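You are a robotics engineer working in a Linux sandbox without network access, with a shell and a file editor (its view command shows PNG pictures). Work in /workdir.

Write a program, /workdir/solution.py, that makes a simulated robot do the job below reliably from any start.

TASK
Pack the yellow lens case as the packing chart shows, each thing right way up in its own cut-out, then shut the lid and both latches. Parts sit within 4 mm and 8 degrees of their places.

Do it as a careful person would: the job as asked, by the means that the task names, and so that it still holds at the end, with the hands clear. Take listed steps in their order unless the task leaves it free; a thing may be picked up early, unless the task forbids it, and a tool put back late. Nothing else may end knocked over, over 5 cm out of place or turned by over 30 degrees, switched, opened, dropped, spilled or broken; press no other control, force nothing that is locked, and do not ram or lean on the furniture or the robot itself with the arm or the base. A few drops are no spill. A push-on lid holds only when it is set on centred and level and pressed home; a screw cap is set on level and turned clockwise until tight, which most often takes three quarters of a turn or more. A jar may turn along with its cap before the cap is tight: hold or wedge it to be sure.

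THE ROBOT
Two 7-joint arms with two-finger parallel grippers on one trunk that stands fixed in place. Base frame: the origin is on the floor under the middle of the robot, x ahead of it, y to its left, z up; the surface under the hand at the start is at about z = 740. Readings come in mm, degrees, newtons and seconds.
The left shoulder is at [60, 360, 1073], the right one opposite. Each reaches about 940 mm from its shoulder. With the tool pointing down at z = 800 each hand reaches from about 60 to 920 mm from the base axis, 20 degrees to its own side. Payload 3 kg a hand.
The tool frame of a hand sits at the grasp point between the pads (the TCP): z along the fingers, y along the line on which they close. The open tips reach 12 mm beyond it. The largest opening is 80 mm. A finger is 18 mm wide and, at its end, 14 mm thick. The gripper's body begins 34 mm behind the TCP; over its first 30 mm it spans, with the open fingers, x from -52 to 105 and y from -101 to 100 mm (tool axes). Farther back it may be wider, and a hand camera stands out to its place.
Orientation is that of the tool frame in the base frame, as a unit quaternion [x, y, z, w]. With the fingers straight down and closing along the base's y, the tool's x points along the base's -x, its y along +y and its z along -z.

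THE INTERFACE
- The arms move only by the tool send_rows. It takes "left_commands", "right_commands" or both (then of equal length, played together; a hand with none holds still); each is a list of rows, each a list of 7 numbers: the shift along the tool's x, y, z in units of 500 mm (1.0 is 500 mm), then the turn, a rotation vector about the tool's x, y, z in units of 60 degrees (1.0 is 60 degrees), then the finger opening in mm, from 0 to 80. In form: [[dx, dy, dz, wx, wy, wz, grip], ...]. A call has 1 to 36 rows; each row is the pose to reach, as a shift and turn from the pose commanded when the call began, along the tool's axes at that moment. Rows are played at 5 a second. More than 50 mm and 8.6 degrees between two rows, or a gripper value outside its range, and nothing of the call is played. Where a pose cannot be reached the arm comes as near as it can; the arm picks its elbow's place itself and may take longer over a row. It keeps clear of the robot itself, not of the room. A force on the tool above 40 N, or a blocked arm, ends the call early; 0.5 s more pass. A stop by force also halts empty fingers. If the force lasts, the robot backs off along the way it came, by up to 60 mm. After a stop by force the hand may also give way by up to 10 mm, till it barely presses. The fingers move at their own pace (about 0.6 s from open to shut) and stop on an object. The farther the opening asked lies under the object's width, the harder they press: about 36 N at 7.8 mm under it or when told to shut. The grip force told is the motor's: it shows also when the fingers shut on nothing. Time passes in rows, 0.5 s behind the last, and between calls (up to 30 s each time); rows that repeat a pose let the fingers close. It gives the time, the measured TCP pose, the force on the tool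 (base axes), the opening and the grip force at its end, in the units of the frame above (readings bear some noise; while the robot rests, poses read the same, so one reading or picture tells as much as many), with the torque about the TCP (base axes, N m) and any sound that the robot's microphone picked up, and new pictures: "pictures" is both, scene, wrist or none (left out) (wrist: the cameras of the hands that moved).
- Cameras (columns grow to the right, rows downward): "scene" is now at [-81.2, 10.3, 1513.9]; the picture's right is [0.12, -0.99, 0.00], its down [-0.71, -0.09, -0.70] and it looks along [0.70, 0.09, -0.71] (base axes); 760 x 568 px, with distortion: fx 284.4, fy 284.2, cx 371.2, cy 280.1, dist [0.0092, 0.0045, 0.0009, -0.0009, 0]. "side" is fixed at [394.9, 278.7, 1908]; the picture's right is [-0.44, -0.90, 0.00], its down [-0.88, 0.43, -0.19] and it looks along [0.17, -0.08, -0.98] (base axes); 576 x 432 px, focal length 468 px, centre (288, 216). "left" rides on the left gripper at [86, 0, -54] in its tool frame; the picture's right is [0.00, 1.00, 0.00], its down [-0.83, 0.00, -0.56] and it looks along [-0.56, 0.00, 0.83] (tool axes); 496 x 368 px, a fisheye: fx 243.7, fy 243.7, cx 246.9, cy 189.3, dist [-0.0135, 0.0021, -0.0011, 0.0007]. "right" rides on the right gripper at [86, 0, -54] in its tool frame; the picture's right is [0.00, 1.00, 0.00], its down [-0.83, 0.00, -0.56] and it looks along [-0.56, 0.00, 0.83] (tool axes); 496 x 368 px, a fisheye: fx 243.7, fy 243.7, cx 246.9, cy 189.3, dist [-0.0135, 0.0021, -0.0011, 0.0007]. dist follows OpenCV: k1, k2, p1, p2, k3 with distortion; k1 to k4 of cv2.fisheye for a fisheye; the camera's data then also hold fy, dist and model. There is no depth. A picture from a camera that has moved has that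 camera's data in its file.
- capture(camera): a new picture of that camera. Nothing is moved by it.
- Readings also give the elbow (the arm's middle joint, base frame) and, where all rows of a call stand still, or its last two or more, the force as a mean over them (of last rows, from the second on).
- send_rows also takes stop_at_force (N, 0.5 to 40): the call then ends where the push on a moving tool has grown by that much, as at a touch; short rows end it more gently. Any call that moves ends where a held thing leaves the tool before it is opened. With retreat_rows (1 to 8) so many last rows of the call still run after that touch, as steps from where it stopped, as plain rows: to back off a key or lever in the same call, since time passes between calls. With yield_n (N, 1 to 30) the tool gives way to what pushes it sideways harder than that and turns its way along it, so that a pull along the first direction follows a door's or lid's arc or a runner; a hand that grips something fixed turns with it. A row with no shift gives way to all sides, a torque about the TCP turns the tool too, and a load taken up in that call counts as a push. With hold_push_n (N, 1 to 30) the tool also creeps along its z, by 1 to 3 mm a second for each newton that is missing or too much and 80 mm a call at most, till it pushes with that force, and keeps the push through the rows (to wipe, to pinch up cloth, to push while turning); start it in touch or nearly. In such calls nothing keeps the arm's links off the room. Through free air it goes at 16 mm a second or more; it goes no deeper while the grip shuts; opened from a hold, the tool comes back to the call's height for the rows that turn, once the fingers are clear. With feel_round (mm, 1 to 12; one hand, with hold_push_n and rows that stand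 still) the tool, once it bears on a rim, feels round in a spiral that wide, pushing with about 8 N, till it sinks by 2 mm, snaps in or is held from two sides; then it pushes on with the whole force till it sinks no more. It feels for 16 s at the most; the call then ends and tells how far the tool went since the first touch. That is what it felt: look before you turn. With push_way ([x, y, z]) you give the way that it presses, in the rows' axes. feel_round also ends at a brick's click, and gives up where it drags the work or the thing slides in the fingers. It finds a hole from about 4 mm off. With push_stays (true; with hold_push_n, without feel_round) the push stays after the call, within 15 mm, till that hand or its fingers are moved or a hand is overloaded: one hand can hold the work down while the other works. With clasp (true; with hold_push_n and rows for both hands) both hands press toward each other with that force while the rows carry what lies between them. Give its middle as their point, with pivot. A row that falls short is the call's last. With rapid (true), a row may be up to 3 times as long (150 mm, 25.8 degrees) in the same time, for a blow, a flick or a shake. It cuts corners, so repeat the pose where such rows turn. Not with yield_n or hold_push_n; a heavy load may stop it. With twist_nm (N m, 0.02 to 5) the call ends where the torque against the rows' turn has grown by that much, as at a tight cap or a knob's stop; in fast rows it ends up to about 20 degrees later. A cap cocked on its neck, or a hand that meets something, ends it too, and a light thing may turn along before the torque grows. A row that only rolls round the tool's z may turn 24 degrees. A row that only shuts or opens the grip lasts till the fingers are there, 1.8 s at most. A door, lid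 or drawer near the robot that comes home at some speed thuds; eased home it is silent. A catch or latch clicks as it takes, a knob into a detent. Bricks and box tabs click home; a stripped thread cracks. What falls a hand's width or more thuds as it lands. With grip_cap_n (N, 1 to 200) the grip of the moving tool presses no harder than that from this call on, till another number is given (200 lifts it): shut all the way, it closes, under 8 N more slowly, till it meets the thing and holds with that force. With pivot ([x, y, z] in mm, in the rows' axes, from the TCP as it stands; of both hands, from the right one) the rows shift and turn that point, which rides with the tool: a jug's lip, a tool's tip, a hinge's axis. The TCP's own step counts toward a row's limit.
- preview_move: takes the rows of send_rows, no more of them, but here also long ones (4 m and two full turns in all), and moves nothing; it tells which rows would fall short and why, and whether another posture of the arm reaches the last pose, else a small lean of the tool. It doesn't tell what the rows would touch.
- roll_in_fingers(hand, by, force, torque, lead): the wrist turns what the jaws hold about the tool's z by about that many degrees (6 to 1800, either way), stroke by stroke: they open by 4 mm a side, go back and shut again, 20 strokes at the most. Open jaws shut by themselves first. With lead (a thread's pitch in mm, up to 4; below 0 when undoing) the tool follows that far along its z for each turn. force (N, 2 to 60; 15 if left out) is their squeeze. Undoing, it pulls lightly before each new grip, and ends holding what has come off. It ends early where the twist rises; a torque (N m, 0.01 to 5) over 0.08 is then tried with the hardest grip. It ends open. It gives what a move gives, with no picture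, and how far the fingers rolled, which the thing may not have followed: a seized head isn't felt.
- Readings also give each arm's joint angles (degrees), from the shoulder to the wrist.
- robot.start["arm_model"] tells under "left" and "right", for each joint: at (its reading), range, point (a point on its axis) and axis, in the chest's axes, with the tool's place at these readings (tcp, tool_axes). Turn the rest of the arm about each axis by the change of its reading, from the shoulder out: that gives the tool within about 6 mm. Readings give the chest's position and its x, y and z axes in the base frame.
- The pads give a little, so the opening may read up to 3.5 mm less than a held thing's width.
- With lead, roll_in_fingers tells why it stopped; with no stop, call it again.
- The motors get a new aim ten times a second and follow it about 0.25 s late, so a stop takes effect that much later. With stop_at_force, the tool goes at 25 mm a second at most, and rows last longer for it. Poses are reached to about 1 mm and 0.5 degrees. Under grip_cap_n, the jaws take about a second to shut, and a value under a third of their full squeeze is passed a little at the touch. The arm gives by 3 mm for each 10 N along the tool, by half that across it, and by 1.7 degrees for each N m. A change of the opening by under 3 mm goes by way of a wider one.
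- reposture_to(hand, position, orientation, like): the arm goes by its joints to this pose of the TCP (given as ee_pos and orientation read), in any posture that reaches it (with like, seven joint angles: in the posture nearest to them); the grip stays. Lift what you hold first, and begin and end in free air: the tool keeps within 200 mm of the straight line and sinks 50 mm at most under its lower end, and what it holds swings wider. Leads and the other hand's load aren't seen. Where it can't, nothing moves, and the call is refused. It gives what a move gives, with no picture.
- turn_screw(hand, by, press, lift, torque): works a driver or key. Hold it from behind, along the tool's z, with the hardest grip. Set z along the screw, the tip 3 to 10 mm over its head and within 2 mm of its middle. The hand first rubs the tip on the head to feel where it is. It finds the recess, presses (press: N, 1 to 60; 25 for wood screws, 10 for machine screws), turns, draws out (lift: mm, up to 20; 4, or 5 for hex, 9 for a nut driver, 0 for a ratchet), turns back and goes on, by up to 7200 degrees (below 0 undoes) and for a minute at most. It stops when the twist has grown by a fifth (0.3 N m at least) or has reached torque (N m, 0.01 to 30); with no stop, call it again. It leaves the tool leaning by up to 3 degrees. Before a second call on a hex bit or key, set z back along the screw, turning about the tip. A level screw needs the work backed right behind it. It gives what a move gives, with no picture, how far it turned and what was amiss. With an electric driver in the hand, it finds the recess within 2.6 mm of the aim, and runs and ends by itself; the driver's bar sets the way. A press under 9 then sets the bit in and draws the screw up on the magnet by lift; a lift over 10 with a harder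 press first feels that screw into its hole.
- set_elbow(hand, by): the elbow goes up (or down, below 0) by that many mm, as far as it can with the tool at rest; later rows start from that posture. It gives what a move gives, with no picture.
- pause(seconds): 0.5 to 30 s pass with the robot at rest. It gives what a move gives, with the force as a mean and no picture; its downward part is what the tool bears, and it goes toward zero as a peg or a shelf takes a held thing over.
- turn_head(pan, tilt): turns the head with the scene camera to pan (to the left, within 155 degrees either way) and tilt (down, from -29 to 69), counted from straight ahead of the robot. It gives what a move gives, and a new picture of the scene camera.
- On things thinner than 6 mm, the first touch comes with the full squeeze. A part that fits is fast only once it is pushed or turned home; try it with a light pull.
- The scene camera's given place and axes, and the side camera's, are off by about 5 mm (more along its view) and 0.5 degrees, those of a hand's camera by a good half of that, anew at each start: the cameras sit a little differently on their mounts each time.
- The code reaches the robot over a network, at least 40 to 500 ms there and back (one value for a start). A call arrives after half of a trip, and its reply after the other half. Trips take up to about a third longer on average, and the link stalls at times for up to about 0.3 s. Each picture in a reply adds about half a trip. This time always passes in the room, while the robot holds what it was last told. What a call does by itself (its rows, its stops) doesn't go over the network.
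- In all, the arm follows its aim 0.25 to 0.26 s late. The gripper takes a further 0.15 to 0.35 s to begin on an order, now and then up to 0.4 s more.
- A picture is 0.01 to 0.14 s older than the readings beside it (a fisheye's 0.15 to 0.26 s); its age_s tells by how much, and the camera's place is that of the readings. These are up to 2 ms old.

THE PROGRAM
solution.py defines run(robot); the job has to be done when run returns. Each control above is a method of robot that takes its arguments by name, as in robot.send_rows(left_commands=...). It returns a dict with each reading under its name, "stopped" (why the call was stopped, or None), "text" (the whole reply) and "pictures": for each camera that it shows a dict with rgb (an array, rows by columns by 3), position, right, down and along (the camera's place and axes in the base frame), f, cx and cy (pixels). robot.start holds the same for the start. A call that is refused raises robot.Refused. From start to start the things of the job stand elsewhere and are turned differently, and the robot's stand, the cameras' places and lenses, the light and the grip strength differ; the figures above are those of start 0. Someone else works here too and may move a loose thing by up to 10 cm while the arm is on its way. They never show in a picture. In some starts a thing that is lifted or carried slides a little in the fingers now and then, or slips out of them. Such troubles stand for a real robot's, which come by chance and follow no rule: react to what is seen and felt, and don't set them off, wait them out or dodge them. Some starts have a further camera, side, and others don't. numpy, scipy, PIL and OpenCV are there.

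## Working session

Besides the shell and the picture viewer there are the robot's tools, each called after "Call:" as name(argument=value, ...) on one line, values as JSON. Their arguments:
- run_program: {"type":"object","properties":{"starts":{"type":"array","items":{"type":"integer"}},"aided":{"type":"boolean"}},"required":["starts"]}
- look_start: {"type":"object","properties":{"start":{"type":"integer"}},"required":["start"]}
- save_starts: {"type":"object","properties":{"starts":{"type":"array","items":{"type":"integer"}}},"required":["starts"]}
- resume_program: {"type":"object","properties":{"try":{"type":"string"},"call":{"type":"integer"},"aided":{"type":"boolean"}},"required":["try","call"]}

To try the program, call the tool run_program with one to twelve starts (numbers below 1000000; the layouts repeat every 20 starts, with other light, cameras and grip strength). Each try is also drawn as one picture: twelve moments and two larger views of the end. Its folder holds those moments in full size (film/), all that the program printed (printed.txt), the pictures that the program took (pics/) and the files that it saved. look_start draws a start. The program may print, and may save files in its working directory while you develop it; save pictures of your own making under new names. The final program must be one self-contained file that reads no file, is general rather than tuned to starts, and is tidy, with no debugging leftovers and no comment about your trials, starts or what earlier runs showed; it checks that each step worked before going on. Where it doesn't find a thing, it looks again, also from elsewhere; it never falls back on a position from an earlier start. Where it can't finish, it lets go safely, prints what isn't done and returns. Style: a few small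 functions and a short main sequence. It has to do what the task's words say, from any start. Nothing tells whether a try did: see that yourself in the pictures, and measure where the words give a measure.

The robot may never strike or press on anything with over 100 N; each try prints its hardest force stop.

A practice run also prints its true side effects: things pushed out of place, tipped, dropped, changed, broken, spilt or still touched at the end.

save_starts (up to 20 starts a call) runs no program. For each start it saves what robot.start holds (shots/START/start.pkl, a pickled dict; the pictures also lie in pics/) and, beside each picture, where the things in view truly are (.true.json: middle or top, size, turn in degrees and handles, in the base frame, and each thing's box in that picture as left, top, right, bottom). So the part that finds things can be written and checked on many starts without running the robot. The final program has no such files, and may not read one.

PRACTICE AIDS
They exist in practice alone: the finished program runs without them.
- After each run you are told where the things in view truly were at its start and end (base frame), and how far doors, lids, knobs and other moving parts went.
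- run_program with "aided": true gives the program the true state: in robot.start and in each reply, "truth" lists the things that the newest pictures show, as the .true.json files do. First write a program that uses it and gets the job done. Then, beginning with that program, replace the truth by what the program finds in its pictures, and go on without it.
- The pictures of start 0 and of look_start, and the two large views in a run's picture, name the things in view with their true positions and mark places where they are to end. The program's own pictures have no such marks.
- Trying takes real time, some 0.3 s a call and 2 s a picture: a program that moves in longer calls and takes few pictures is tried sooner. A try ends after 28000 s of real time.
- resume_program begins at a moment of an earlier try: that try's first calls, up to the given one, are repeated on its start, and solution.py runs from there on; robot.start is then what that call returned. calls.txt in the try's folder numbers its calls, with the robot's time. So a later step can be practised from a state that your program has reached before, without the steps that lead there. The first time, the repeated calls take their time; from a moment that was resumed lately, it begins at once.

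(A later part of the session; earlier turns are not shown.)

```bash
cd /workdir; cat src/5_scene.py src/7_plan.py
```

```text
# ------------------------------------------------------------------------------------- scene

TABLE_HEIGHT, TABLE_LOW, TABLE_HIGH = 740, (-215, -600, -100), (490, 600, 0)
LEANING = [frame(turn=turn) for turn in ((0, 45, 0), (0, 135, 0), (45, 0, 0), (135, 0, 0))]


@dataclass(eq=False)
class Thing:
    """A row of the chart and what is known of that thing."""
    name: str
    shape: Shape
    colour: int
    floor: tuple
    turn: float
    hold: float
    pose: np.ndarray = None
    lost_at: np.ndarray = None
    packed: bool = False
    put_off: bool = False
    setbacks: int = 0

    def is_upright(self):
        return self.pose[2, 2] > 0.9

    def lose(self, near=None):
        """Forgets the thing's pose, and notes where to look for it first."""
        self.lost_at = self.pose if near is None else near
        self.pose, self.packed = None, False


class Scene:
    """Where the table, the case, the chart's board and the things were last seen."""

    def __init__(self):
        self.table = self.case = self.board = None
        self.lid, self.latched, self.holder = LID_OPEN, set(), []
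        self.things = [Thing(*row) for row in CHART]

    def seat(self, thing):
        return self.case @ frame(thing.floor + Z * thing.shape.size[2] / 2, Z * thing.turn)

    def loose(self):
        return [thing for thing in self.things if not thing.packed]

    def missing(self):
        return [thing for thing in self.loose() if thing.pose is None and not thing.put_off]

    def found(self):
        return [thing for thing in self.loose() if thing.pose is not None]

    def lid_solids(self):
        lid = self.case @ lid_frame(self.lid)
        return [block(lid, (-95, -140, RIM), (95, 140, LID_TOP)), block(lid, (-116, -30, 74), (-95, 30, 86))]

    def latch_solids(self):
        return [block(self.case @ latch_frame(side, 0 if side in self.latched else LATCH_OPEN), (-6, -18, -8), (8, 18, 62))
                for side in LATCH_PIVOTS]

    def thing_solids(self, but=None, margin=3):
        poses = [(t, self.seat(t) if t.packed else t.pose) for t in self.things if t is not but]
        return [solid for thing, pose in poses if pose is not None for solid in thing.shape.solids(pose, margin)]

    def solids(self, but=None, margin=4, foam=FOAM):
        """All that stands on the table, with a margin round the things, so that none is taken for its twin."""
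        board = [] if self.board is None else [block(self.board, (-150, -212, -150), (162, 212, 1))]
        return [block(self.case, (-95, -140, 0), (95, 140, foam)), block(self.case, (95, -112, 52), (107, 112, 72)),
                *self.lid_solids(), *self.latch_solids(), *board, *self.thing_solids(but, margin)]

    def obstacles(self, but=None, foam=FOAM):
        """The same with the case's rim, the table and the walls beside and behind it."""
        rim = [block(self.case, low, high) for low, high in (
            ((-95, -140, 0), (-89, 140, RIM)), ((89, -140, 0), (95, 140, RIM)),
            ((-95, -140, 0), (95, -134, RIM)), ((-95, 134, 0), (95, 140, RIM)))]
        room = [block(self.table, (-400, -900, -100), TABLE_HIGH), block(self.table, (-600, 605, 0), (900, 900, 900)),
                block(self.table, (505, -900, 0), (900, 900, 900))]
        return Solids(self.solids(but, 0, foam) + rim + room + self.holder)

    def room_for(self, thing, on_case=False):
        """A test of whether there is room for each set of a thing's inner points: off the case or on it, even in an empty cut-out."""
        solids, into = self.obstacles(thing), inverse(self.case)
        hollows = Solids([solid for other in self.loose() for solid in other.shape.solids(self.seat(other), 3)])

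        def test(points):
            free = (solids.gaps(points[:, :, None]).min(0) > 0) | (hollows.gaps(points[:, :, None]).min(0) < 0)
            return (free.all(1) & ((np.abs(apply(into, points.mean(1))[:, :2]) < (102, 147)).all(1) == on_case)
                    & (apply(inverse(self.table), points.mean(1))[:, 0] > TABLE_LOW[0] - 5))
        return test

    def backdrop(self, points, eye):
        """The colours that show behind points over the case anyway: the foam's, and beside it any plain one."""
        rays, eye = (points - eye) @ self.case[:3, :3], apply(inverse(self.case), eye)
        behind = eye + rays * (FOAM - eye[2]) / rays[..., 2:]
        return np.where((np.abs(behind[..., :2]) < (88, 133)).all(-1), DARK, DARK | PALE)

    def looks(self, thing):
        """The thing's shape as it shows against what it lies on."""
        return self.height(thing.pose) > 50 and thing.shape.on_dark or thing.shape

    def height(self, pose):
        return pose[2, 3] - self.case[2, 3]

    def at_height(self, pose, height):
        return shifted(pose, Z * (height - self.height(pose)))

    def find_case(self, views):
        """Searches for the case, open or shut, near its last place if it has one. Tells whether it was found."""
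        first = self.case is None
        spots = grid((300, -400, TABLE_HEIGHT), (900, 400), 20) if first else self.case[:3, 3] + grid((-120, -120, 0), (120, 120), 15)
        poses = scattered(UPRIGHT, spots, range(-40, 41, 10))
        found = [(*search(shape, poses, views, step=16, tries=3), lid) for shape, lid in ((CASE, LID_OPEN), (SHUT_CASE, 0))[:1 if first else 2]]
        pose, quality, lid = max(found, key=lambda option: option[1])
        note("findcase", quality, lid, np.round([f[1] for f in found], 2).tolist())
        if quality < (0.35 if first else 0.2):
            return False
        self.case, self.lid = pose, lid
        return True

    def follow_case(self, views):
        """Refits the case, which slides easily. Gives the quality of the fit."""
        shape, solids = (CASE, self.thing_solids() + self.lid_solids()) if self.lid else (SHUT_CASE, ())
        pose, quality = follow(shape, self.case, views, solids, (5, 5, 1e-3, 1e-3, 1e-3, 2), reaches=(5, 2, 1))
        note("case", quality, (pose - self.case)[:3, 3], turn_of(pose))
        if quality > 0.5 and (distance(pose, self.case) > 1.5 or abs(yaw_of(pose) - yaw_of(self.case)) > 0.7):
            self.case = pose
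        return quality

    def read_latches(self, views):
        """A latch that is up shows dark against the lid's front."""
        poses = np.array([self.case @ latch_frame(side, 0) @ frame((-2, 0, 34)) for side in LATCH_PIVOTS])
        note("latches", *likeness(LATCH, poses, views))
        self.latched = {side for side, score in zip(LATCH_PIVOTS, likeness(LATCH, poses, views)[0]) if score > 0.35}

    def find_board(self, views):
        poses = scattered(BOARD_REST, apply(self.table, grid((150, -450, 0), (450, 450), 15)), range(-20, 21, 10))
        pose, quality = search(BOARD, poses, views, self.solids(), step=12)
        self.board = pose if quality > 0.3 else None

    def seating(self, thing, views):
        """How well the thing shows to be in its cut-out, or 0 if it is not."""
        seat = self.seat(thing)
        pose, quality = follow(thing.shape, seat, views, self.solids(thing), (2, 2, 6, 2, 2, 3), reaches=(6, 3, 1))
        note("seated", thing.name, quality, (pose - seat)[:3, 3], turn_of(inverse(seat) @ pose))
        return quality * (quality > 0.45 and (np.abs(pose - seat)[:3, 3] < (4.5, 4.5, 9)).all() and angle_between(pose, seat) < 7)

    def candidates(self, thing, views, spots, faces, step):
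        """The thing with its middle at those spots where its colour shows, with each face's turn and each yaw."""
        solids, poses = self.solids(thing), []
        for colour, within in ((thing.colour, 18), (PALE, 36))[:2 if thing.colour == DARK else 1]:
            spots = spots[sum(view.votes(colour, within, spots, solids) for view in views) > 0]
        for face in faces:
            poses += [scattered(face, spots, thing.shape.yaws(face, step))]
        return np.random.default_rng(0).permutation(np.vstack(poses))[:40000]

    def find_resting(self, thing, views, face, near=None):
        """Searches the table, or just near a pose, for a thing with that face's turn. Gives its pose and the quality."""
        spots = apply(self.table, grid((*TABLE_LOW[:2], thing.shape.resting(face)[2, 3]), TABLE_HIGH, 8))
        if near is not None:
            spots = spots[np.linalg.norm(spots[:, :2] - near[:2, 3], axis=1) < 40]
        flips = [UPRIGHT] if abs(face[2, 2]) > 0.9 or thing.shape.lettering is not None else [UPRIGHT, UPSIDE_DOWN]
        room = self.room_for(thing)
        return search(thing.shape, self.candidates(thing, views, spots[room(spots[:, None])], [face], 15), views, self.solids(thing), flips=flips, room=room)

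    def find_standing(self, views):
        """Searches for the missing things as they stand upright, twice as they hide one another."""
        for thing in 2 * sorted(self.missing(), key=lambda t: (t.colour == DARK, -t.shape.size[1])):
            if thing.pose is None:
                pose, quality = self.find_resting(thing, views, UPRIGHT)
                note("find", thing.name, quality, None if pose is None else (pose - self.case)[:3, 3])
                thing.pose = pose if quality > 0.45 else None

    def find_leaning(self, thing, views, faces, on_case, near=None):
        """Searches on the case or round it, or just near a pose, for a thing at any slant. Gives its pose and the quality."""
        shape, room = on_case and thing.shape.on_dark or thing.shape, self.room_for(thing, on_case)
        around, reach = (self.case, np.array([150, 190])) if near is None else (near, np.array([24, 24]))
        spots = np.vstack([grid((*(around[:2, 3] - reach), self.case[2, 3] + up), around[:2, 3] + reach, 12)
                           for up in (range(54, 125, 14) if on_case else range(18, 75, 14))])
        poses = self.candidates(thing, views, spots[room(spots[:, None])], faces, 30)
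        found = [search(shape, poses, views, self.solids(thing), ANY_WAY, tries=8, flips=[UPRIGHT, UPSIDE_DOWN], room=room,
                        backdrop=self.backdrop if on_case else None)]
        last = thing.lost_at if near is None else near
        if last is not None and room(apply(last[None], shape.core))[0]:
            found.append(follow(shape, last, views, self.solids(thing), ANY_WAY))
        return max(found, key=lambda pair: pair[1])

    def find_anyhow(self, thing, views, least, near=None):
        """Searches for a thing that may lie any way up on the table, or on the case, or lean on something."""
        faces = FACES[:3 if thing.shape.round else 4]
        found = [self.find_resting(thing, views, face, near) for face in faces]
        for on_case in (True, False):
            if max(quality for _, quality in found) < 0.72:
                pose, quality = self.find_leaning(thing, views, faces + LEANING[:2 * len(faces) - 4], on_case, near)
                found.append((pose, quality - (0 if on_case else 0.05)))
        pose, quality = max(found, key=lambda pair: pair[1])
        note("anyhow", thing.name, quality, None if pose is None else (pose - self.case)[:3, 3], None if pose is None else pose[:3, 2], np.round([f[1] for f in found], 2).tolist())
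        thing.pose = read_top(thing.shape, pose, views, self.solids(thing)) if quality > least else None

    def follow_things(self, views):
        """Refits the loose things that show well, and forgets the places that they have left.
        A thing that has been looked for before is not given up so readily."""
        for thing in self.found():
            shape, solids = self.looks(thing), self.solids(thing)
            (score,), (seen,) = likeness(shape, thing.pose[None], views, solids)
            if seen > 0.12:
                pose, quality = follow(shape, thing.pose, views, solids)
                note("follow", thing.name, score, seen, quality, (pose - thing.pose)[:3, 3])
                if quality > 0.55:
                    thing.pose = pose
                elif score < 0.55 / (1 + thing.setbacks):
                    thing.lose()
                    thing.setbacks += 1


# ---------------------------------------------------------------------------------- planning

HOVER = 112


@dataclass
class Way:
    """The tool's poses from a thing's place up into free air, and the fingers' opening there."""
    cost: float
    keys: list
    opening: float


@dataclass
class Plan:
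    cost: float
    arm: Arm
    load: Load
    pick: Way
    place: Way
    places: list


def grasps(thing):
    """Ways to hold a thing, as (cost, width, the tool's pose in the thing's frame), plainest first.
    After a setback the order is stirred, so that the same grasp is not tried again and again."""
    shape, upright, found = thing.shape, thing.is_upright(), {}
    body, stir = Solids(shape.solids(UPRIGHT)), np.random.default_rng(thing.setbacks)
    sides = [UPRIGHT] + [frame(turn=Z * 90)] * (not shape.round) + [FLAT] * (not upright)
    for side in sides:
        along, across, height = np.abs(side[:3, :3].T) @ shape.size
        tilts = (0, 10, -10, 20, -20, 30, -30, 45, 60) if upright else (0, 30, 45, -45, 60, -60, 75, 90, 120, 135, 150, 180)
        hold = height - 3 if side is FLAT else thing.hold
        middle = max(14, min(hold, height / 2 + 8))
        levels = (hold, middle) if upright else (middle, hold - 3, height - middle, 7 if shape.round else 12)
        if shape.round and side is FLAT:
            tilts, levels = (0,), (height / 2, middle)
        reach = 0 if shape.round else max(along / 2 - 10, 0 if upright else 17 - along / 2)
        for tilt, level, shift, back in itertools.product(
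                tilts if across < 77 else (), levels, reach * np.array([0, -0.5, 0.5, -1, 1]), (0,) if upright else (0, 6)):
            grasp = side @ tool((shift, 0, level - height / 2), 0, tilt) @ frame(-back * Z)
            if body.gaps(apply(grasp, PALM[:, :3])[None], PALM[:, 3]).min() > 0:
                cost = (abs(tilt) / 5 + abs(level - levels[0]) / 2 + abs(shift) / 2) / (1 if upright else 4) + back / 2
                cost += (side is not UPRIGHT) * across / 6 + stir.uniform(0, min(12, 5 * thing.setbacks))
                found[id(side), tilt, level, shift, back] = cost, across, grasp
    return sorted(found.values(), key=lambda option: option[0])


def best_way(scene, arm, load, poses, costs, openings, solids, limit, body=None):
    """The best of these poses for the tool to take or leave the load at, with a free way up from it.
    The open fingers have to pass round the body, if one is given."""
    best, points = None, load.points()
    easy, joints, _ = arm.posture(poses)
    costs = costs + np.abs(joints[:, 6] + 20) / 50 + np.abs(joints[:, 4]) / 30 + np.maximum(22 - joints[:, 5], 0) / 4
    poses, costs = poses[easy & (costs < limit)], costs[easy & (costs < limit)]
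    for extra, opening in enumerate(openings if len(poses) else ()):
        balls = arm.balls(poses, opening)
        gaps = solids.gaps(*balls).min(0)
        free = (gaps > 0.5) & (body is None or body.gaps(*balls).min(0) > -0.5)
        totals = costs + 3 * extra + 8 / (1 + np.maximum(gaps, 0) / 2)
        for cost, k, slide in sorted((totals[k] + abs(slide) / 8, k, slide) for k in np.flatnonzero(free) for slide in (0, 45, -45))[:30]:
            if cost >= limit:
                break
            keys = [poses[k], shifted(poses[k], 3 * Z + slide * np.cross(poses[k, :3, 1], Z))][:2 if slide else 1]
            keys.append(shifted(keys[-1], Z * (scene.case[2, 3] + HOVER - apply(keys[-1], points)[:, 2].min())))
            path = arm.line(keys, 12)
            load_gaps = np.maximum(solids.gaps(apply(path, points)), -5)
            if (arm.posture(path)[0].all() and solids.gaps(*arm.balls(path, opening)).min() > 0.5
                    and (load_gaps > np.minimum(load_gaps[:, :1] - 0.5, 2)).all()):
                best, limit = Way(cost, keys, opening), cost
    return best


def way_down(scene, arm, load, places, solids, limit=60):
    """Where to let go of the load: at one of the places or, with none, in its cut-out as deep as the fingers allow."""
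    poses = (np.array(places or [scene.seat(load.thing)])[:, None] @ load.thing.shape.spins @ inverse(load.held)).reshape(-1, 4, 4)
    poses = poses[poses[:, 2, 2] < 0.1]
    drops = np.repeat((0,) if places else (0, 4, 9, 13), len(poses))
    poses = np.resize(poses, (len(drops), 4, 4))
    poses[:, 2, 3] += drops
    return best_way(scene, arm, load, poses, drops / 2, [min(80, load.width + 6)], solids, limit) if len(poses) else None


def reach_across(scene, arm, pose):
    """A cost for reaching to the other arm's side of the table."""
    across = max(0, -arm.sign * (pose - scene.table)[1, 3])
    return across / 15 if across < 250 else np.inf


def approaches(thing, grasp, width):
    """The tool's poses for a grasp, and their costs. Where room is short, the hand may come in askew
    or turned, so that the fingers bring the thing into line."""
    poses = thing.pose @ thing.shape.spins @ grasp
    askews = (0, 8, -8, 40, -40)[:5 if not thing.shape.round and 0.45 < abs(poses[0, 2, 1]) < 0.85 else 3]
    poses, costs = np.vstack([poses @ frame(turn=X * askew) for askew in askews]), np.repeat(np.abs(askews)**0.5 * 2.5, len(poses))
    kept = (np.abs(poses[:, 2, 1]) < 0.6) & (poses[:, 2, 2] < -0.3)
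    poses, costs = poses[kept], (costs + 6 * (1 + poses[:, 2, 2]) + 30 * np.abs(poses[:, 2, 1]))[kept]
    if not thing.is_upright() and width < 62:
        turned = np.vstack([frame(turn=Z * yaw) @ poses for yaw in (0, 20, -20)])
        turned[:, :, 3] = np.tile(poses[:, :, 3], (3, 1))
        poses, costs = turned, np.r_[costs, costs + 12, costs + 12]
    return poses, costs


def plan_move(scene, thing, places, arms, limit=60, like=None):
    """The best arm and grasp to take the thing to one of the places or, with none, to its cut-out.
    If it can, it keeps to a pose like the given one."""
    best, solids, body = None, scene.obstacles(thing), Solids(thing.shape.solids(thing.pose))
    for cost, width, grasp in grasps(thing):
        if cost >= limit:
            break
        poses, costs = approaches(thing, grasp, width)
        costs += 0 if like is None else 3 * (np.abs(poses - like)[:, :3, :3].max((1, 2)) > 0.12)
        load = Load(thing, inverse(grasp), width)
        for arm in arms if len(poses) else ():
            base = cost + reach_across(scene, arm, thing.pose)
            pick = best_way(scene, arm, load, poses, costs, [min(80, width + 22), min(80, width + 10)], solids, limit - base, body)
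            place = pick and way_down(scene, arm, load, places, solids, limit - base - pick.cost)
            if place:
                limit = base + pick.cost + place.cost
                best = Plan(limit, arm, load, pick, place, places)
    return best


def free_spots(scene, thing, near):
    """Spots on the table with room round them, best first."""
    spots = apply(scene.table, grid((-140, -400, 0), (60, 400), 40))
    room = Solids(scene.solids(thing)).gaps((spots + 55 * Z)[:, None] + np.array([0 * Z, -30 * Z])).min(0)
    return spots[np.argsort(np.linalg.norm(spots - (near + scene.case)[:3, 3] / 2, axis=1) / 4 - np.minimum(room, 130))]


def free_places(scene, arms, thing, face, onward, near):
    """A few free places on the table, with that face's turn, from which the thing can go straight to one of the
    onward places or, with none, to its cut-out."""
    places, stood = [], thing.pose
    for spot in free_spots(scene, thing, near)[:12]:
        for pose in scattered(thing.shape.resting(face), [spot], thing.shape.yaws(face, 45)):
            thing.pose = pose
            places += [pose] if plan_move(scene, thing, onward, arms, 25 if face is UPRIGHT else 40) else []
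        if len(places) >= 6:
            break
    thing.pose = stood
    return places


def restand_planners(scene, arms, thing):
    """Planners for bringing a thing to a free place: upright, or else as few quarter turns from it as can be."""
    onward, faces = [], [UPRIGHT, ON_EDGE, FLAT][:1 if thing.is_upright() else 2 if thing.shape.round else 3]
    for face in faces + [UPSIDE_DOWN] * int(thing.pose[2, 2] < -0.5):
        places = free_places(scene, arms, thing, face, onward, thing.pose)
        onward = onward + places
        if places:
            yield partial(plan_move, scene, thing, places)


def dragged(pose, spot, stroke):
    """The shift and turn of a thing that is drawn along by a spot on its top, so that its far end trails."""
    lever = (spot - pose[:3, 3]) * (1, 1, 0)
    angle = np.arctan2(np.cross(lever, stroke)[2], lever @ stroke)
    rest = 2 * np.arctan(np.tan(angle / 2) * np.exp(-np.linalg.norm(stroke) * np.linalg.norm(lever) / 2500))
    return frame(spot + stroke, Z * np.degrees(angle - rest)) @ frame(-spot)


def drag_options(scene, thing, arms):
    """Strokes for a thing as (merit, spot on its top, stroke, the thing's motion). The merit is in the room, the reach and the
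    free grasps at the end. A round thing that lies slides along its axis, but rolls across it for a short way only."""
    points, axis = apply(thing.pose, thing.shape.surface), unit((thing.pose[:3, 2] + 1e-3) * (1, 1, 0))
    top, solids = points[points[:, 2] > points[:, 2].max() - 2], Solids(scene.solids(thing))
    chance = np.random.default_rng(thing.setbacks)
    palms = apply(np.vstack([approaches(thing, grasp, width)[0] for _, width, grasp in grasps(thing)]), PALM[:, :3])
    palms = chance.permutation(palms[(palms[..., 2] - PALM[:, 3]).min(1) > scene.case[2, 3]])[:100]
    for way, length in itertools.product(spokes(16, 0) @ np.array([axis, np.cross(Z, axis), Z]), (30, 60, 100, 150, 220)):
        stroke = way * length
        roll = (stroke - dot(stroke, axis) * axis) * (thing.shape.round and abs(thing.pose[2, 2]) < 0.7)
        ends = [0.25 * top.mean(0) + 0.75 * top[k] for k in {(top @ way).argmax(), *[(top @ np.cross(Z, way) * s).argmax() for s in (1, -1)]}]
        for spot in [top.mean(0) - roll / 4] + ends * (not thing.shape.round) if np.linalg.norm(roll) < 31 else ():
            motion = dragged(thing.pose, spot, stroke - roll / 2)
            end = apply(motion, thing.pose[:3, 3])
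            x, y, _ = apply(inverse(scene.table), end)
            room = solids.gaps(end + np.array([[0 * Z, 30 * Z, 60 * Z]])).min()
            free = (solids.gaps(apply(motion, palms.reshape(-1, 3)).reshape(palms.shape), PALM[:, 3]).min(0) > 0).sum()
            outside = max((-140 - x) / 2, abs(y) - 400, min(np.linalg.norm(end - arm.shoulder) for arm in arms) - 860, 0)
            merit = min(room, 120) / 2 + 10 * free**0.5 - length / 8 - outside
            if x > -180:
                yield merit + chance.uniform(0, 2 * thing.setbacks), spot, stroke, motion


def plan_drag(scene, thing, arms, limit=60):
    """An arm and the tool's poses for a stroke that draws a hemmed-in thing by its top into the open."""
    solids, points = scene.obstacles(thing), apply(thing.pose, thing.shape.surface)
    for _, spot, stroke, motion in sorted(drag_options(scene, thing, arms), key=lambda option: -option[0])[:120]:
        gaps = solids.gaps(points + np.linspace(0, 1, 15)[:, None, None] * (apply(motion, points) - points)).clip(-5)
        tilts = [tilt for tilt in (0, -20, 20, -40, 40) if abs(tilt) < limit and (gaps > np.minimum(gaps[:, :1] - 1, 3)).all()]
        for tilt, arm, yaw in itertools.product(tilts, arms[::1 if (spot + stroke)[1] > scene.table[1, 3] else -1], range(0, 360, 15)):
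            start = tool(spot, yaw, tilt) @ frame(-12 * Z)
            keys = [scene.at_height(start, HOVER + 40), start, shifted(start, stroke)]
            keys.append(scene.at_height(keys[-1], HOVER + 40))
            if (reach_across(scene, arm, keys[2]) < 20 and arm.posture(np.array(keys))[0].all()
                    and solids.gaps(*arm.balls(arm.line(keys, 15), 0)).min() > 1):
                return arm, keys
    return None


def route(scene, arm, goal, solids):
    """Key poses of a free way to the goal: straight, over the top, round the front or away from the wall,
    and if need be with a step aside at both ends."""
    def via(pose, height, front=1e3, side=1e3):
        raised, (x, y, _) = scene.at_height(pose, max(height, scene.height(pose))), (pose - scene.case)[:3, 3]
        return raised, shifted(raised, (min(0, front - x), np.clip(y, -side, side) - y, 0))

    def fault(keys):
        path = arm.line(keys, 25)
        gaps = solids.gaps(*arm.balls(path, arm.reading("grip_width")))
        if arm.load:
            gaps = np.minimum(gaps, solids.gaps(apply(path, arm.load.points())))
        ends, least = gaps[:, [0, -1]].min(1) - 2, gaps.min(1)
        easy, joints, _ = arm.posture(path)
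        return ((np.minimum(ends, 23) - least).clip(0).max() + 10 * (np.minimum(ends, 2) - least).clip(0).max()
                + (~easy).sum() / 2 + 5 * (joints[:, 3] < 32).sum())

    def aside(pose):
        return min((shifted(pose, 60 * way) for way in spokes(8, 0)), key=lambda step: fault([pose, step, via(step, 340)[0]]))

    def ways(start, end):
        just_over = max(scene.height(start), scene.height(end)) + 12
        for bounds in itertools.product((0, just_over, 230, 340), (1e3, 0, -110), (1e3, 330)):
            keys = [arm.aim, start, *via(start, *bounds), *via(end, *bounds)[::-1], end, goal]
            yield [key for key, last in zip(keys, [None] + keys) if last is None or not np.allclose(key, last)]

    def cost(keys):
        return 30 * fault(keys) + len(arm.line(keys, 25, 90)) + 3 * len(keys)

    keys = [arm.aim, goal]
    if fault(keys):
        keys = min(ways(arm.aim, goal), key=cost)
    if fault(keys) > 10:
        keys = min([keys, *ways(aside(arm.aim), goal), *ways(arm.aim, aside(goal)), *ways(aside(arm.aim), aside(goal))], key=cost)
    if fault(keys) > 20:
        raise Trouble(f"no free way for the {arm.side} arm")
    return keys[1:] or [goal]
```

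```bash
cd /workdir; sed -n 1,290p src/8_steps.py
```

```text
# ----------------------------------------------------------------------------------- looking

# Tool poses of the left hand for pictures, as (place, yaw, tilt) in the case's frame; the right one's are mirrored.
CASE_VIEWS = (((-40, 20, 200), 0, 10), ((-40, 30, 190), -110, 25), ((-50, 0, 200), 45, -5))
TABLE_VIEWS = ((((-20, 320, 310), 0, 15), ((160, 220, 320), -120, 0)),
               (((-90, 60, 260), 0, 25), ((110, 400, 320), -60, 20)),
               (((260, 130, 330), -90, 15), ((-110, 330, 220), 30, 20)))
FRONT_VIEWS = (((-130, 0, 200), 0, 0),)


class Job:
    """The robot's two arms at work in the scene."""

    def __init__(self, robot):
        self.robot, self.scene = robot, Scene()
        self.arms = [Arm(robot, "left"), Arm(robot, "right")]
        self.busy = set(self.arms)

    def other(self, arm):
        return self.arms[arm is self.arms[0]]

    def handiest(self):
        return sorted(self.arms, key=lambda arm: arm not in self.busy)

    def nearest(self, pose):
        return self.arms[int((pose - self.scene.table)[1, 3] < 0)]

    def set_table(self, pose):
        """The table lies round the case's first place, and each arm rests beside it."""
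        self.scene.table = self.scene.case = pose
        for arm in self.arms:
            arm.rest = tool((arm.shoulder[0] + 360, pose[1, 3] + arm.sign * 420, pose[2, 3] + 330))
            self.other(arm).fence = np.linspace(arm.shoulder, arm.rest[:3, 3], 6)[:, :2]

    def park(self, arm):
        if arm in self.busy:
            arm.swing(route(self.scene, arm, arm.rest, self.scene.obstacles()))
            self.busy.discard(arm)

    def travel(self, arm, goal):
        if not self.scene.holder:
            self.park(self.other(arm))
        self.busy.add(arm)
        arm.swing(route(self.scene, arm, goal, self.scene.obstacles()))

    def look_from(self, arm, poses):
        """A picture from the first of these poses that is free and in reach, as a list of one or none."""
        solids = self.scene.obstacles()
        for opening in (arm.reading("grip_width"), 80):
            poses = poses[arm.posture(poses)[0] & (solids.gaps(*arm.balls(poses, opening)).min(0) > 8)] if len(poses) else poses
        if not len(poses):
            return []
        self.travel(arm, poses[0])
        if not arm.load and arm.opening < 45:
            arm.grip(80)
        view = arm.look()
        view.blinds += arm.load.solids(arm.pose()) if arm.load else []
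        return [view]

    def tour(self, arm, stops):
        """Pictures from these stops, or from as near to them as the arm comes."""
        views = []
        for (x, y, z), yaw, tilt in stops:
            pose = self.scene.case @ tool((x, arm.sign * y, z), arm.sign * yaw, tilt)
            outward = unit((pose[:3, 3] - arm.shoulder) * (1, 1, 0))
            views += self.look_from(arm, np.array([shifted(pose, outward * by + Z * up) for up in (0, 80)
                                                   for by in sorted(range(-200, 201, 20), key=abs)]))
        return views

    def look_round(self, pose, distances):
        """Pictures of a spot from those sides from which nothing hides it."""
        arm, views = self.nearest(pose), []
        for yaw in (70, 0, -70, -140):
            poses = np.array([tool(pose[:3, 3], arm.sign * (yaw + turn), tilt) @ frame(-Z * back) for back in distances
                              for turn in (0, 25, -25) for tilt in (0, -15, 15, -30, 30)])
            views += self.look_from(arm, poses[~Solids(self.scene.solids()).hide(apply(poses, CAMERA[None])[:, 0], pose[:3, 3])])
        return views


def find_case(job):
    """Finds the case roughly, then from close by, which also corrects the hand cameras' mounts. Gives the pictures."""
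    scene = job.scene
    views = [View(picture, np.zeros(6)) for picture in job.robot.start["pictures"].values()]
    pans = [0, 25, -25]
    while not scene.find_case(views):
        if not pans:
            raise Trouble("the case is not to be seen")
        views = [View(job.robot.turn_head(pan=pans.pop(0), tilt=50)["pictures"]["scene"], np.zeros(6))]
    job.set_table(scene.case)
    for arm in job.arms:
        arm.move(scene.at_height(arm.aim, max(340, scene.height(arm.aim))))
    for _ in range(3):
        views = [view for arm in job.handiest() for view in job.tour(arm, CASE_VIEWS)]
        for arm in job.arms:
            arm.mount[:] = 0
        scene.find_case(views)
        pose, quality = follow(CASE, scene.case, views, slack=(10, 10, 0.2, 1e-3, 1e-3, 5), reaches=(8, 4, 2, 1, 1), calibrate=True)
        note("case", quality, pose[:3, 3], turn_of(pose), [arm.mount for arm in job.arms])
        if quality > 0.6:
            job.set_table(pose)
            return views
    raise Trouble("the case does not show clearly")


def check_case(job):
    """Looks at the case from close by, and finds it anew if it has been moved or its lid has swung. Gives the pictures."""
    scene = job.scene
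    views = job.tour(job.handiest()[0], CASE_VIEWS if scene.lid else FRONT_VIEWS)
    if scene.follow_case(views) < 0.5:
        views += job.tour(job.handiest()[0], FRONT_VIEWS if scene.lid else CASE_VIEWS)
        before = scene.case, scene.lid
        if not scene.find_case(views) or scene.follow_case(views) < 0.45:
            scene.case, scene.lid = before
            raise Trouble("the case does not show clearly")
    return views


def survey(job, views):
    """Looks over the table, from more and more places, till the chart and all things are found."""
    scene = job.scene
    for stops in TABLE_VIEWS:
        views += [view for arm in job.handiest() for view in job.tour(arm, stops)]
        if scene.board is None:
            scene.find_board(views)
        scene.find_standing(views)
        if not scene.missing() and scene.board is not None:
            return


def examine(job, thing, least):
    """Finds out from close by just how a thing lies, which may be in its cut-out. Gives the pictures."""
    scene, seat = job.scene, job.scene.seat(thing)
    views = job.look_round(thing.pose, (140, 200, 280))
    if not views:
        thing.pose = None
        return []
    seating = distance(thing.pose, seat) < 30 and scene.seating(thing, views)
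    scene.find_anyhow(thing, views, max(least, seating + 0.1), thing.pose)
    if seating and (thing.pose is None or thing.pose[2, 2] > 0.98):
        thing.pose = read_top(thing.shape, seat, views, scene.solids(thing))
        thing.packed = angle_between(thing.pose, seat) < 45
    return views


def locate(job):
    """Looks for the things that have been moved or have fallen: where they were lost, on the case, then all over
    the table. What is not found is put off till the other things are out of the way."""
    scene = job.scene
    spots = [thing.lost_at for thing in scene.missing() if thing.lost_at is not None]
    views = (job.look_round(scene.at_height(spots[0], 30), (240, 310, 180)) if spots else []) + check_case(job)
    scene.follow_things(views)
    for stops in ((), *TABLE_VIEWS):
        if not scene.missing() or not scene.lid:
            return
        views += [view for arm in job.handiest() for view in job.tour(arm, stops)]
        for thing in scene.missing():
            if scene.seating(thing, views):
                thing.pose = scene.seat(thing)
            else:
                scene.find_anyhow(thing, views, 0.35)
            if thing.pose is not None:
                views += examine(job, thing, 0.45 if stops is TABLE_VIEWS[-1] else 0.56)
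    lost = scene.missing()
    for thing in lost:
        thing.put_off = True
    if lost:
        raise Trouble("not found: " + ", ".join(thing.name for thing in lost))


# ----------------------------------------------------------------------------------- packing

def close_in(scene, arm, thing, path):
    """Follows the path toward a thing and makes sure, as far as it shows, that it is still there."""
    touched = arm.send(path, stop_at_force=4)
    shape, views, solids = scene.looks(thing), [arm.look()], scene.solids(thing, foam=RIM if scene.height(thing.pose) > RIM else FOAM)
    pose, quality = follow(shape, thing.pose, views, solids, (4, 4, 1e-3, 1e-3, 1e-3, 5), reaches=(4, 2, 1))
    note("near", thing.name, quality, (pose - thing.pose)[:3, 3], bool(touched), likeness(shape, thing.pose[None], views, solids)[1][0])
    if not touched and quality > 0.25 and distance(pose, thing.pose) < 5:
        thing.pose = pose
    elif touched or thing.setbacks < 2 and likeness(shape, thing.pose[None], views, solids)[1][0] > 0.05:
        thing.lose()
        raise Trouble(f"the {thing.name} is not where it was")


def take(job, plan):
    """Grips the thing and lifts it. Gives the way down that suits the grasp."""
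    scene, arm, thing = job.scene, plan.arm, plan.load.thing
    job.travel(arm, plan.pick.keys[-1])
    scene.follow_things([arm.look()])
    plan = not scene.missing() and plan_move(scene, thing, plan.places, [arm], plan.cost + 15, plan.pick.keys[0])
    if not plan:
        raise Trouble(f"things have moved near the {thing.name}")
    keys, grasp = plan.pick.keys, inverse(thing.pose) @ plan.pick.keys[0]
    if angle_between(arm.aim, keys[-1]) > 8 or distance(arm.aim, keys[-1]) > 8:
        job.travel(arm, keys[-1])
    arm.opening, arm.retreat = plan.pick.opening, keys[1:]
    path = arm.line([arm.aim, *keys[::-1]], 4, 2)[1:]
    close_in(scene, arm, thing, path[:-10])
    close_in(scene, arm, thing, thing.pose @ grasp @ inverse(keys[0]) @ path[-10:])
    arm.settle(thing.pose @ grasp, 1.5)
    width = arm.grip(0, grip_cap_n=30)
    note("width", width, plan.load.width)
    aimed, span = thing.pose @ grasp, np.ptp(apply(inverse(grasp), thing.shape.surface)[:, 1])
    thing.lose()
    if not plan.load.width - 7 < width < max(span, plan.load.width) + 3:
        raise Trouble(f"the fingers did not close on the {thing.name}")
    arm.load = plan.load
    arm.load.held[[0, 2], 3] = (inverse(arm.pose()) @ aimed @ arm.load.held)[[0, 2], 3]
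    arm.move(*keys[1:], step=20)
    arm.retreat = []
    if arm.reading("grip_width") > plan.load.width + 3:
        set_down(job, arm)
        raise Trouble(f"the {thing.name} sat askew in the fingers")
    return plan.place


def check_load(scene, arm):
    """Looks at the held thing, which may have slid along the pads or turned on them. Tells whether the case shows in its place."""
    load, view, hand = arm.load, arm.look(), arm.pose()
    if not arm.holds():
        raise Trouble(f"the {load.thing.name} has slipped out")
    shape, pose = load.thing.shape, hand @ load.held
    sunk = follow(shape, pose, [view], (), (0.5, 0.5, 8, 0.5, 0.5, 0.5), axes=np.eye(3))
    turned = follow(shape, pose, [view], (), (8, 0.5, 8, 1, 15, 1), axes=hand[:3, :3])
    seen, quality = turned if sunk[1] < min(0.55, turned[1] - 0.15) else sunk
    note("held", load.thing.name, quality, (seen - pose)[:3, 3], turn_of(seen @ inverse(pose)), sunk[1], turned[1])
    if quality > 0.4 and (distance(seen, pose) > 2.5 or angle_between(seen, pose) > 2.5):
        load.held = inverse(hand) @ seen
    view.blinds += load.solids(hand)
    return scene.follow_case([view]) > 0.3


def lower(scene, arm, way, places):
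    """Lowers the held thing into its cut-out or onto one of the places. Gives its pose there."""
    load, keys, brim = arm.load, way.keys, 0 if places else FOAM

    def foot(pose):
        return apply(pose, load.points())[:, 2].min() - scene.case[2, 3]

    planned = foot(keys[0])
    if arm.feel(*keys[-2:0:-1], shifted(keys[0], Z * (brim + 14 - planned))):
        raise Trouble(f"the {load.thing.name} did not come down freely")
    if not check_load(scene, arm) and not places:
        raise Trouble("the case is not where it was")
    goals = np.array(places or [scene.seat(load.thing)])[:, None] @ load.thing.shape.spins @ inverse(load.held)
    goal = min(goals.reshape(-1, 4, 4), key=lambda pose: distance(pose, arm.aim) + angle_between(pose, arm.aim))
    above = shifted(goal, Z * (brim + 4 - foot(goal)))
    arm.move(above)
    arm.settle(above)
    arm.feel(shifted(arm.aim, (goal - above)[:3, 3] - Z), force=4, step=3)
    note("in", foot(arm.pose()), foot(goal), planned, bool(arm.reply["stopped"]))
    if not places and arm.holds() and foot(arm.pose()) > min(planned + 4, FOAM - 3):
        arm.send([arm.aim] * 2, hold_push_n=6, feel_round=4, push_way=(-arm.aim[2, :3]).tolist())
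        note("felt", foot(arm.pose()), (arm.pose() - goal)[:2, 3])
    if not arm.holds() or foot(arm.pose()) > min(planned + 8, FOAM - 2):
        raise Trouble(f"the {load.thing.name} did not come to rest in its place")
    return goal @ load.held


def put(job, arm, way, places):
    """Carries the held thing to its cut-out or to one of the places, lets go of it there and checks how it stands."""
    scene, thing = job.scene, arm.load.thing
    job.travel(arm, way.keys[-1])
    arm.retreat = way.keys[-1:]
    pose = lower(scene, arm, way, places)
    arm.grip(way.opening)
    arm.load, thing.lost_at = None, pose
    arm.move(*[shifted(arm.aim, (key - way.keys[0])[:3, 3]) for key in way.keys[1:]], step=20)
    arm.retreat = []
    view = arm.look()
    if places:
        pose, quality = follow(thing.shape, pose, [view], scene.solids(thing))
        note("stands", quality)
        thing.pose = pose if quality > 0.55 else None
    else:
        thing.packed = True
        scene.follow_case([view])
        thing.packed = scene.seating(thing, [view]) > 0


def carry(job, plan):
    note("plan", plan.load.thing.name, plan, len(plan.places), plan.places[0][2, 2] if plan.places else "")
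    try:
        put(job, plan.arm, take(job, plan), plan.places)
    except Trouble:
        plan.load.thing.setbacks += 1
        raise


def deliver(job, arm):
```

```bash
cd /workdir; sed -n 291,600p src/8_steps.py
```

```text
    """Goes on with a thing that is still in the hand: into its cut-out if that may yet work, else onto the table."""
    scene, load, thing = job.scene, arm.load, arm.load.thing
    thing.setbacks += 1
    check_load(scene, arm)
    check_case(job)
    way = thing.setbacks % 3 and way_down(scene, arm, load, [], scene.obstacles())
    places = [] if way else free_places(scene, job.arms, thing, UPRIGHT, [], arm.aim)
    way = way or places and way_down(scene, arm, load, places, scene.obstacles())
    if way:
        put(job, arm, way, places)
    else:
        set_down(job, arm)


def set_down(job, arm):
    """Lowers the held thing onto a free spot of the table, whichever way up it is, and lets go."""
    scene, thing = job.scene, arm.load.thing
    poses = np.array([shifted(arm.aim, spot + 180 * Z - arm.aim[:3, 3]) for spot in free_spots(scene, thing, arm.aim)[:40]])
    with suppress(Trouble):
        job.travel(arm, poses[arm.posture(poses)[0].argmax()])
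    arm.retreat = [arm.aim]
    if arm.holds():
        arm.feel(scene.at_height(arm.aim, 0))
    thing.lost_at = arm.aim
    let_go(arm, min(80, arm.reading("grip_width") + 12))


def drag(job, thing, plan):
    """Presses lightly on a thing that is too hemmed in to be gripped, and draws it out."""
    arm, keys = plan
    note("drag", thing.name, (keys[2] - keys[1])[:3, 3])
    job.travel(arm, keys[0])
    arm.grip(0)
    arm.retreat = keys[:1]
    thing.lose(keys[2])
    thing.setbacks += 1
    if arm.feel(shifted(keys[1], -5 * Z), force=2):
        arm.send(arm.line([arm.aim, shifted(arm.aim, (keys[2] - keys[1])[:3, 3])], 5)[1:], hold_push_n=4)
    arm.move(job.scene.at_height(arm.aim, HOVER + 30), step=20)
    arm.retreat = []


def with_lid_ajar(job, thing, planner, step):
    """One hand holds the lid ajar while the other one takes a step behind it. Tells whether there is a way."""
    scene, first = job.scene, job.nearest(thing.pose)
    for (angle, limit), worker in itertools.product(((40, 15), (26, 20), (14, 60)), (first, job.other(first))):
        with suppress(Trouble):
            holder, poses = arc(job, [job.other(worker)], tab_at, range(LID_OPEN, angle - 1, -2), HOLDING_TILTS)
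            scene.lid, scene.holder = angle, holder.solids(poses[-1])
            plan = planner([worker], limit)
            scene.lid, scene.holder = LID_OPEN, []
            if plan:
                break
    else:
        return False
    pinch(job, holder, poses[0], TAB_WIDTH)
    try:
        lead(holder, poses)
        scene.lid, scene.holder = angle, holder.solids(poses[-1])
        step(plan)
    finally:
        back_off(worker)
        job.park(worker)
        scene.lid, scene.holder = LID_OPEN, []
        lead(holder, poses[np.argmin([distance(pose, holder.aim) for pose in poses])::-1])
        let_go(holder, 80)
    check_case(job)
    return True


def attempt(job, thing, planners, step):
    """Takes the step with the first plan that is found, if need be with the lid ajar. Tells whether there was one."""
    tried = []
    for planner in planners:
        plan = planner(job.arms)
        if plan:
            step(plan)
            return True
        tried.append(planner)
    return (thing.pose - job.scene.case)[0, 3] > 50 and any(with_lid_ajar(job, thing, planner, step) for planner in tried)


def restand(job, thing):
    return attempt(job, thing, restand_planners(job.scene, job.arms, thing), partial(carry, job))


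def drag_clear(job, thing):
    return thing.setbacks < 15 and attempt(job, thing, [partial(plan_drag, job.scene, thing)], partial(drag, job, thing))


def pack_next(job):
    """Packs the first thing that can go straight in; else brings one to a place from which it can.
    Whatever has fallen comes first, above all what lies on the case."""
    scene, things = job.scene, sorted(job.scene.found(), key=lambda thing: thing.setbacks // 3)
    on_case = [thing for thing in things if scene.height(thing.pose) > 50]
    fallen = [thing for thing in things if not thing.is_upright() and thing.setbacks < 3]
    for group in (on_case, fallen, things):
        for limit, thing in itertools.product((25, 40), group):
            plan = plan_move(scene, thing, [], job.arms, limit)
            if plan:
                return carry(job, plan)
        if any(restand(job, thing) for thing in group) or group is not fallen and any(drag_clear(job, thing) for thing in group):
            return None
        for thing in group:
            thing.setbacks += 3
    for thing in things:
        thing.lose()
    raise Trouble("no way to take: " + ", ".join(thing.name for thing in things))


def pack(job):
    """Takes the next step in packing. Tells whether all things have been seen in their cut-outs."""
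    scene, carriers = job.scene, [arm for arm in job.arms if arm.load]
    if carriers:
        deliver(job, carriers[0])
    elif not scene.lid:
        check_case(job)
        swing_lid(job, LID_OPEN)
    elif scene.missing():
        locate(job)
    elif scene.found():
        pack_next(job)
    else:
        views = check_case(job)
        for thing in scene.things:
            thing.put_off = False
            if thing.packed and scene.lid and not scene.seating(thing, views):
                thing.lose(scene.seat(thing))
        return not scene.loose()
    return False


# --------------------------------------------------------------------------- lid and latches

# The tool's tilts at the two ends of an arc, best first.
CLOSING_TILTS = ((-20, 0), (-20, 10), (-10, 10), (-30, 0), (-30, -10), (-40, -10))
HOLDING_TILTS = ((-20, -30), (-20, -20), (-30, -30), (-20, -10), *CLOSING_TILTS)
LATCH_TILTS = ((-20, -10), (-10, -10), (-10, -4))
TAB_WIDTH, LATCH_WIDTH = 60, 36


def tab_at(angle):
    return apply(lid_frame(angle), TAB)


def arc(job, arms, spot, angles, tilts):
    """An arm and its poses for leading a spot, given in the case's frame for each angle, along its arc."""
    for ends, arm in itertools.product(tilts, arms):
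        poses = np.array([job.scene.case @ tool(spot(angle), 0, tilt) for angle, tilt in zip(angles, np.linspace(*ends, len(angles)))])
        if arm.posture(np.array([*poses, poses[0] @ frame(-40 * Z), poses[-1] @ frame(-40 * Z)]))[0].all():
            return arm, poses
    raise Trouble("the case is out of reach")


def pinch(job, arm, pose, width):
    """Takes a part of the case lightly between the pads, on which it can then turn."""
    job.travel(arm, pose @ frame(-40 * Z))
    arm.grip(width + 20)
    arm.retreat = [arm.aim]
    if arm.feel(pose):
        raise Trouble("the hand touched the case")
    arm.settle(pose, 1.2)
    if abs(arm.grip(0, grip_cap_n=15) - width) > 5:
        raise Trouble("the fingers missed")


def lead(arm, poses):
    """Follows an arc from wherever the aim stands at its first pose."""
    stop = arm.send([shifted(pose, (arm.aim - poses[0])[:3, 3]) for pose in [*poses[1:], poses[-1]]])
    arm.retreat = [arm.aim @ frame(-40 * Z)]
    note("lead", stop, arm.reading("ft_force"), arm.reading("grip_width"))
    if stop:
        raise Trouble(f"the {arm.side} arm stopped: {stop}")


def let_go(arm, opening):
    arm.grip(opening)
    arm.load = None
    arm.move(*arm.retreat, step=15)
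    arm.retreat = []


def swing_lid(job, end):
    """Leads the lid by its tab to one end of its way, unless it is there. It is eased down onto the rim."""
    if job.scene.lid != end:
        arm, poses = arc(job, job.handiest(), tab_at, range(LID_OPEN, -1, -2), CLOSING_TILTS)
        pinch(job, arm, poses[-1 if end else 0], TAB_WIDTH)
        lead(arm, poses[::-1] if end else poses[:-4])
        if not end:
            arm.feel(shifted(arm.aim, (poses[-1] - poses[-5])[:3, 3]), force=10, step=1.5)
            note("eased", job.scene.height(arm.pose()), arm.reading("ft_force"), bool(arm.reply["stopped"]))
        job.scene.lid = end
        let_go(arm, 80)


def shut_latch(job, side):
    """Leads a latch up till it takes."""
    arm, poses = arc(job, job.handiest(), lambda angle: apply(latch_frame(side, angle), np.array([-6, 0, 52])),
                     range(LATCH_OPEN, 1, -4), LATCH_TILTS)
    pinch(job, arm, poses[0], LATCH_WIDTH)
    lead(arm, poses)
    job.scene.latched.add(side)
    let_go(arm, LATCH_WIDTH + 10)


def shut(job):
    """Takes the next step in shutting the case. Tells whether the lid has been seen down with both latches up."""
    scene, views = job.scene, check_case(job)
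    if scene.lid:
        swing_lid(job, 0)
        return False
    scene.read_latches(views)
    still_open = [side for side in LATCH_PIVOTS if side not in scene.latched]
    if still_open:
        shut_latch(job, still_open[0])
    return not still_open


# -------------------------------------------------------------------------------------- main

def back_off(arm):
    """Ends a step that went wrong: draws the hand back, with the thing in it if it still has one."""
    if arm.load and not arm.holds():
        arm.load.thing.lost_at, arm.load = arm.pose(), None
    if arm.opening == 0 and not arm.load:
        arm.grip(min(80, arm.reading("grip_width") + 12))
    if arm.retreat:
        arm.send(arm.line([arm.aim, *arm.retreat], 15)[1:])
    arm.retreat = []


def repeat(job, step, patience):
    """Repeats a step till it tells that its work is done. Gives up when the same trouble comes up too often."""
    troubles = []
    for _ in range(25 * patience):
        try:
            if step(job):
                return True
        except (Trouble, job.robot.Refused) as trouble:
            print(f"Setback: {trouble}.")
            troubles.append(str(trouble))
            for arm in job.arms:
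                back_off(arm)
            if troubles.count(troubles[-1]) > patience or len(troubles) > 6 * patience:
                break
    return False


def look_about(job):
    survey(job, find_case(job))
    return True


def clear_hands(job):
    for arm in job.handiest() if job.scene.table is not None else ():
        if arm.load:
            set_down(job, arm)
        job.park(arm)
    return True


def run(robot):
    job = Job(robot)
    done = repeat(job, look_about, 1) and repeat(job, pack, 4) and repeat(job, shut, 2)
    repeat(job, clear_hands, 2)
    if done:
        print("The case is packed, and its lid and both latches are shut.")
    else:
        print("Not done:", *[f"packing the {thing.name};" for thing in job.scene.loose()],
              "shutting the lid and the latches." if job.scene.lid else "shutting both latches.")
```

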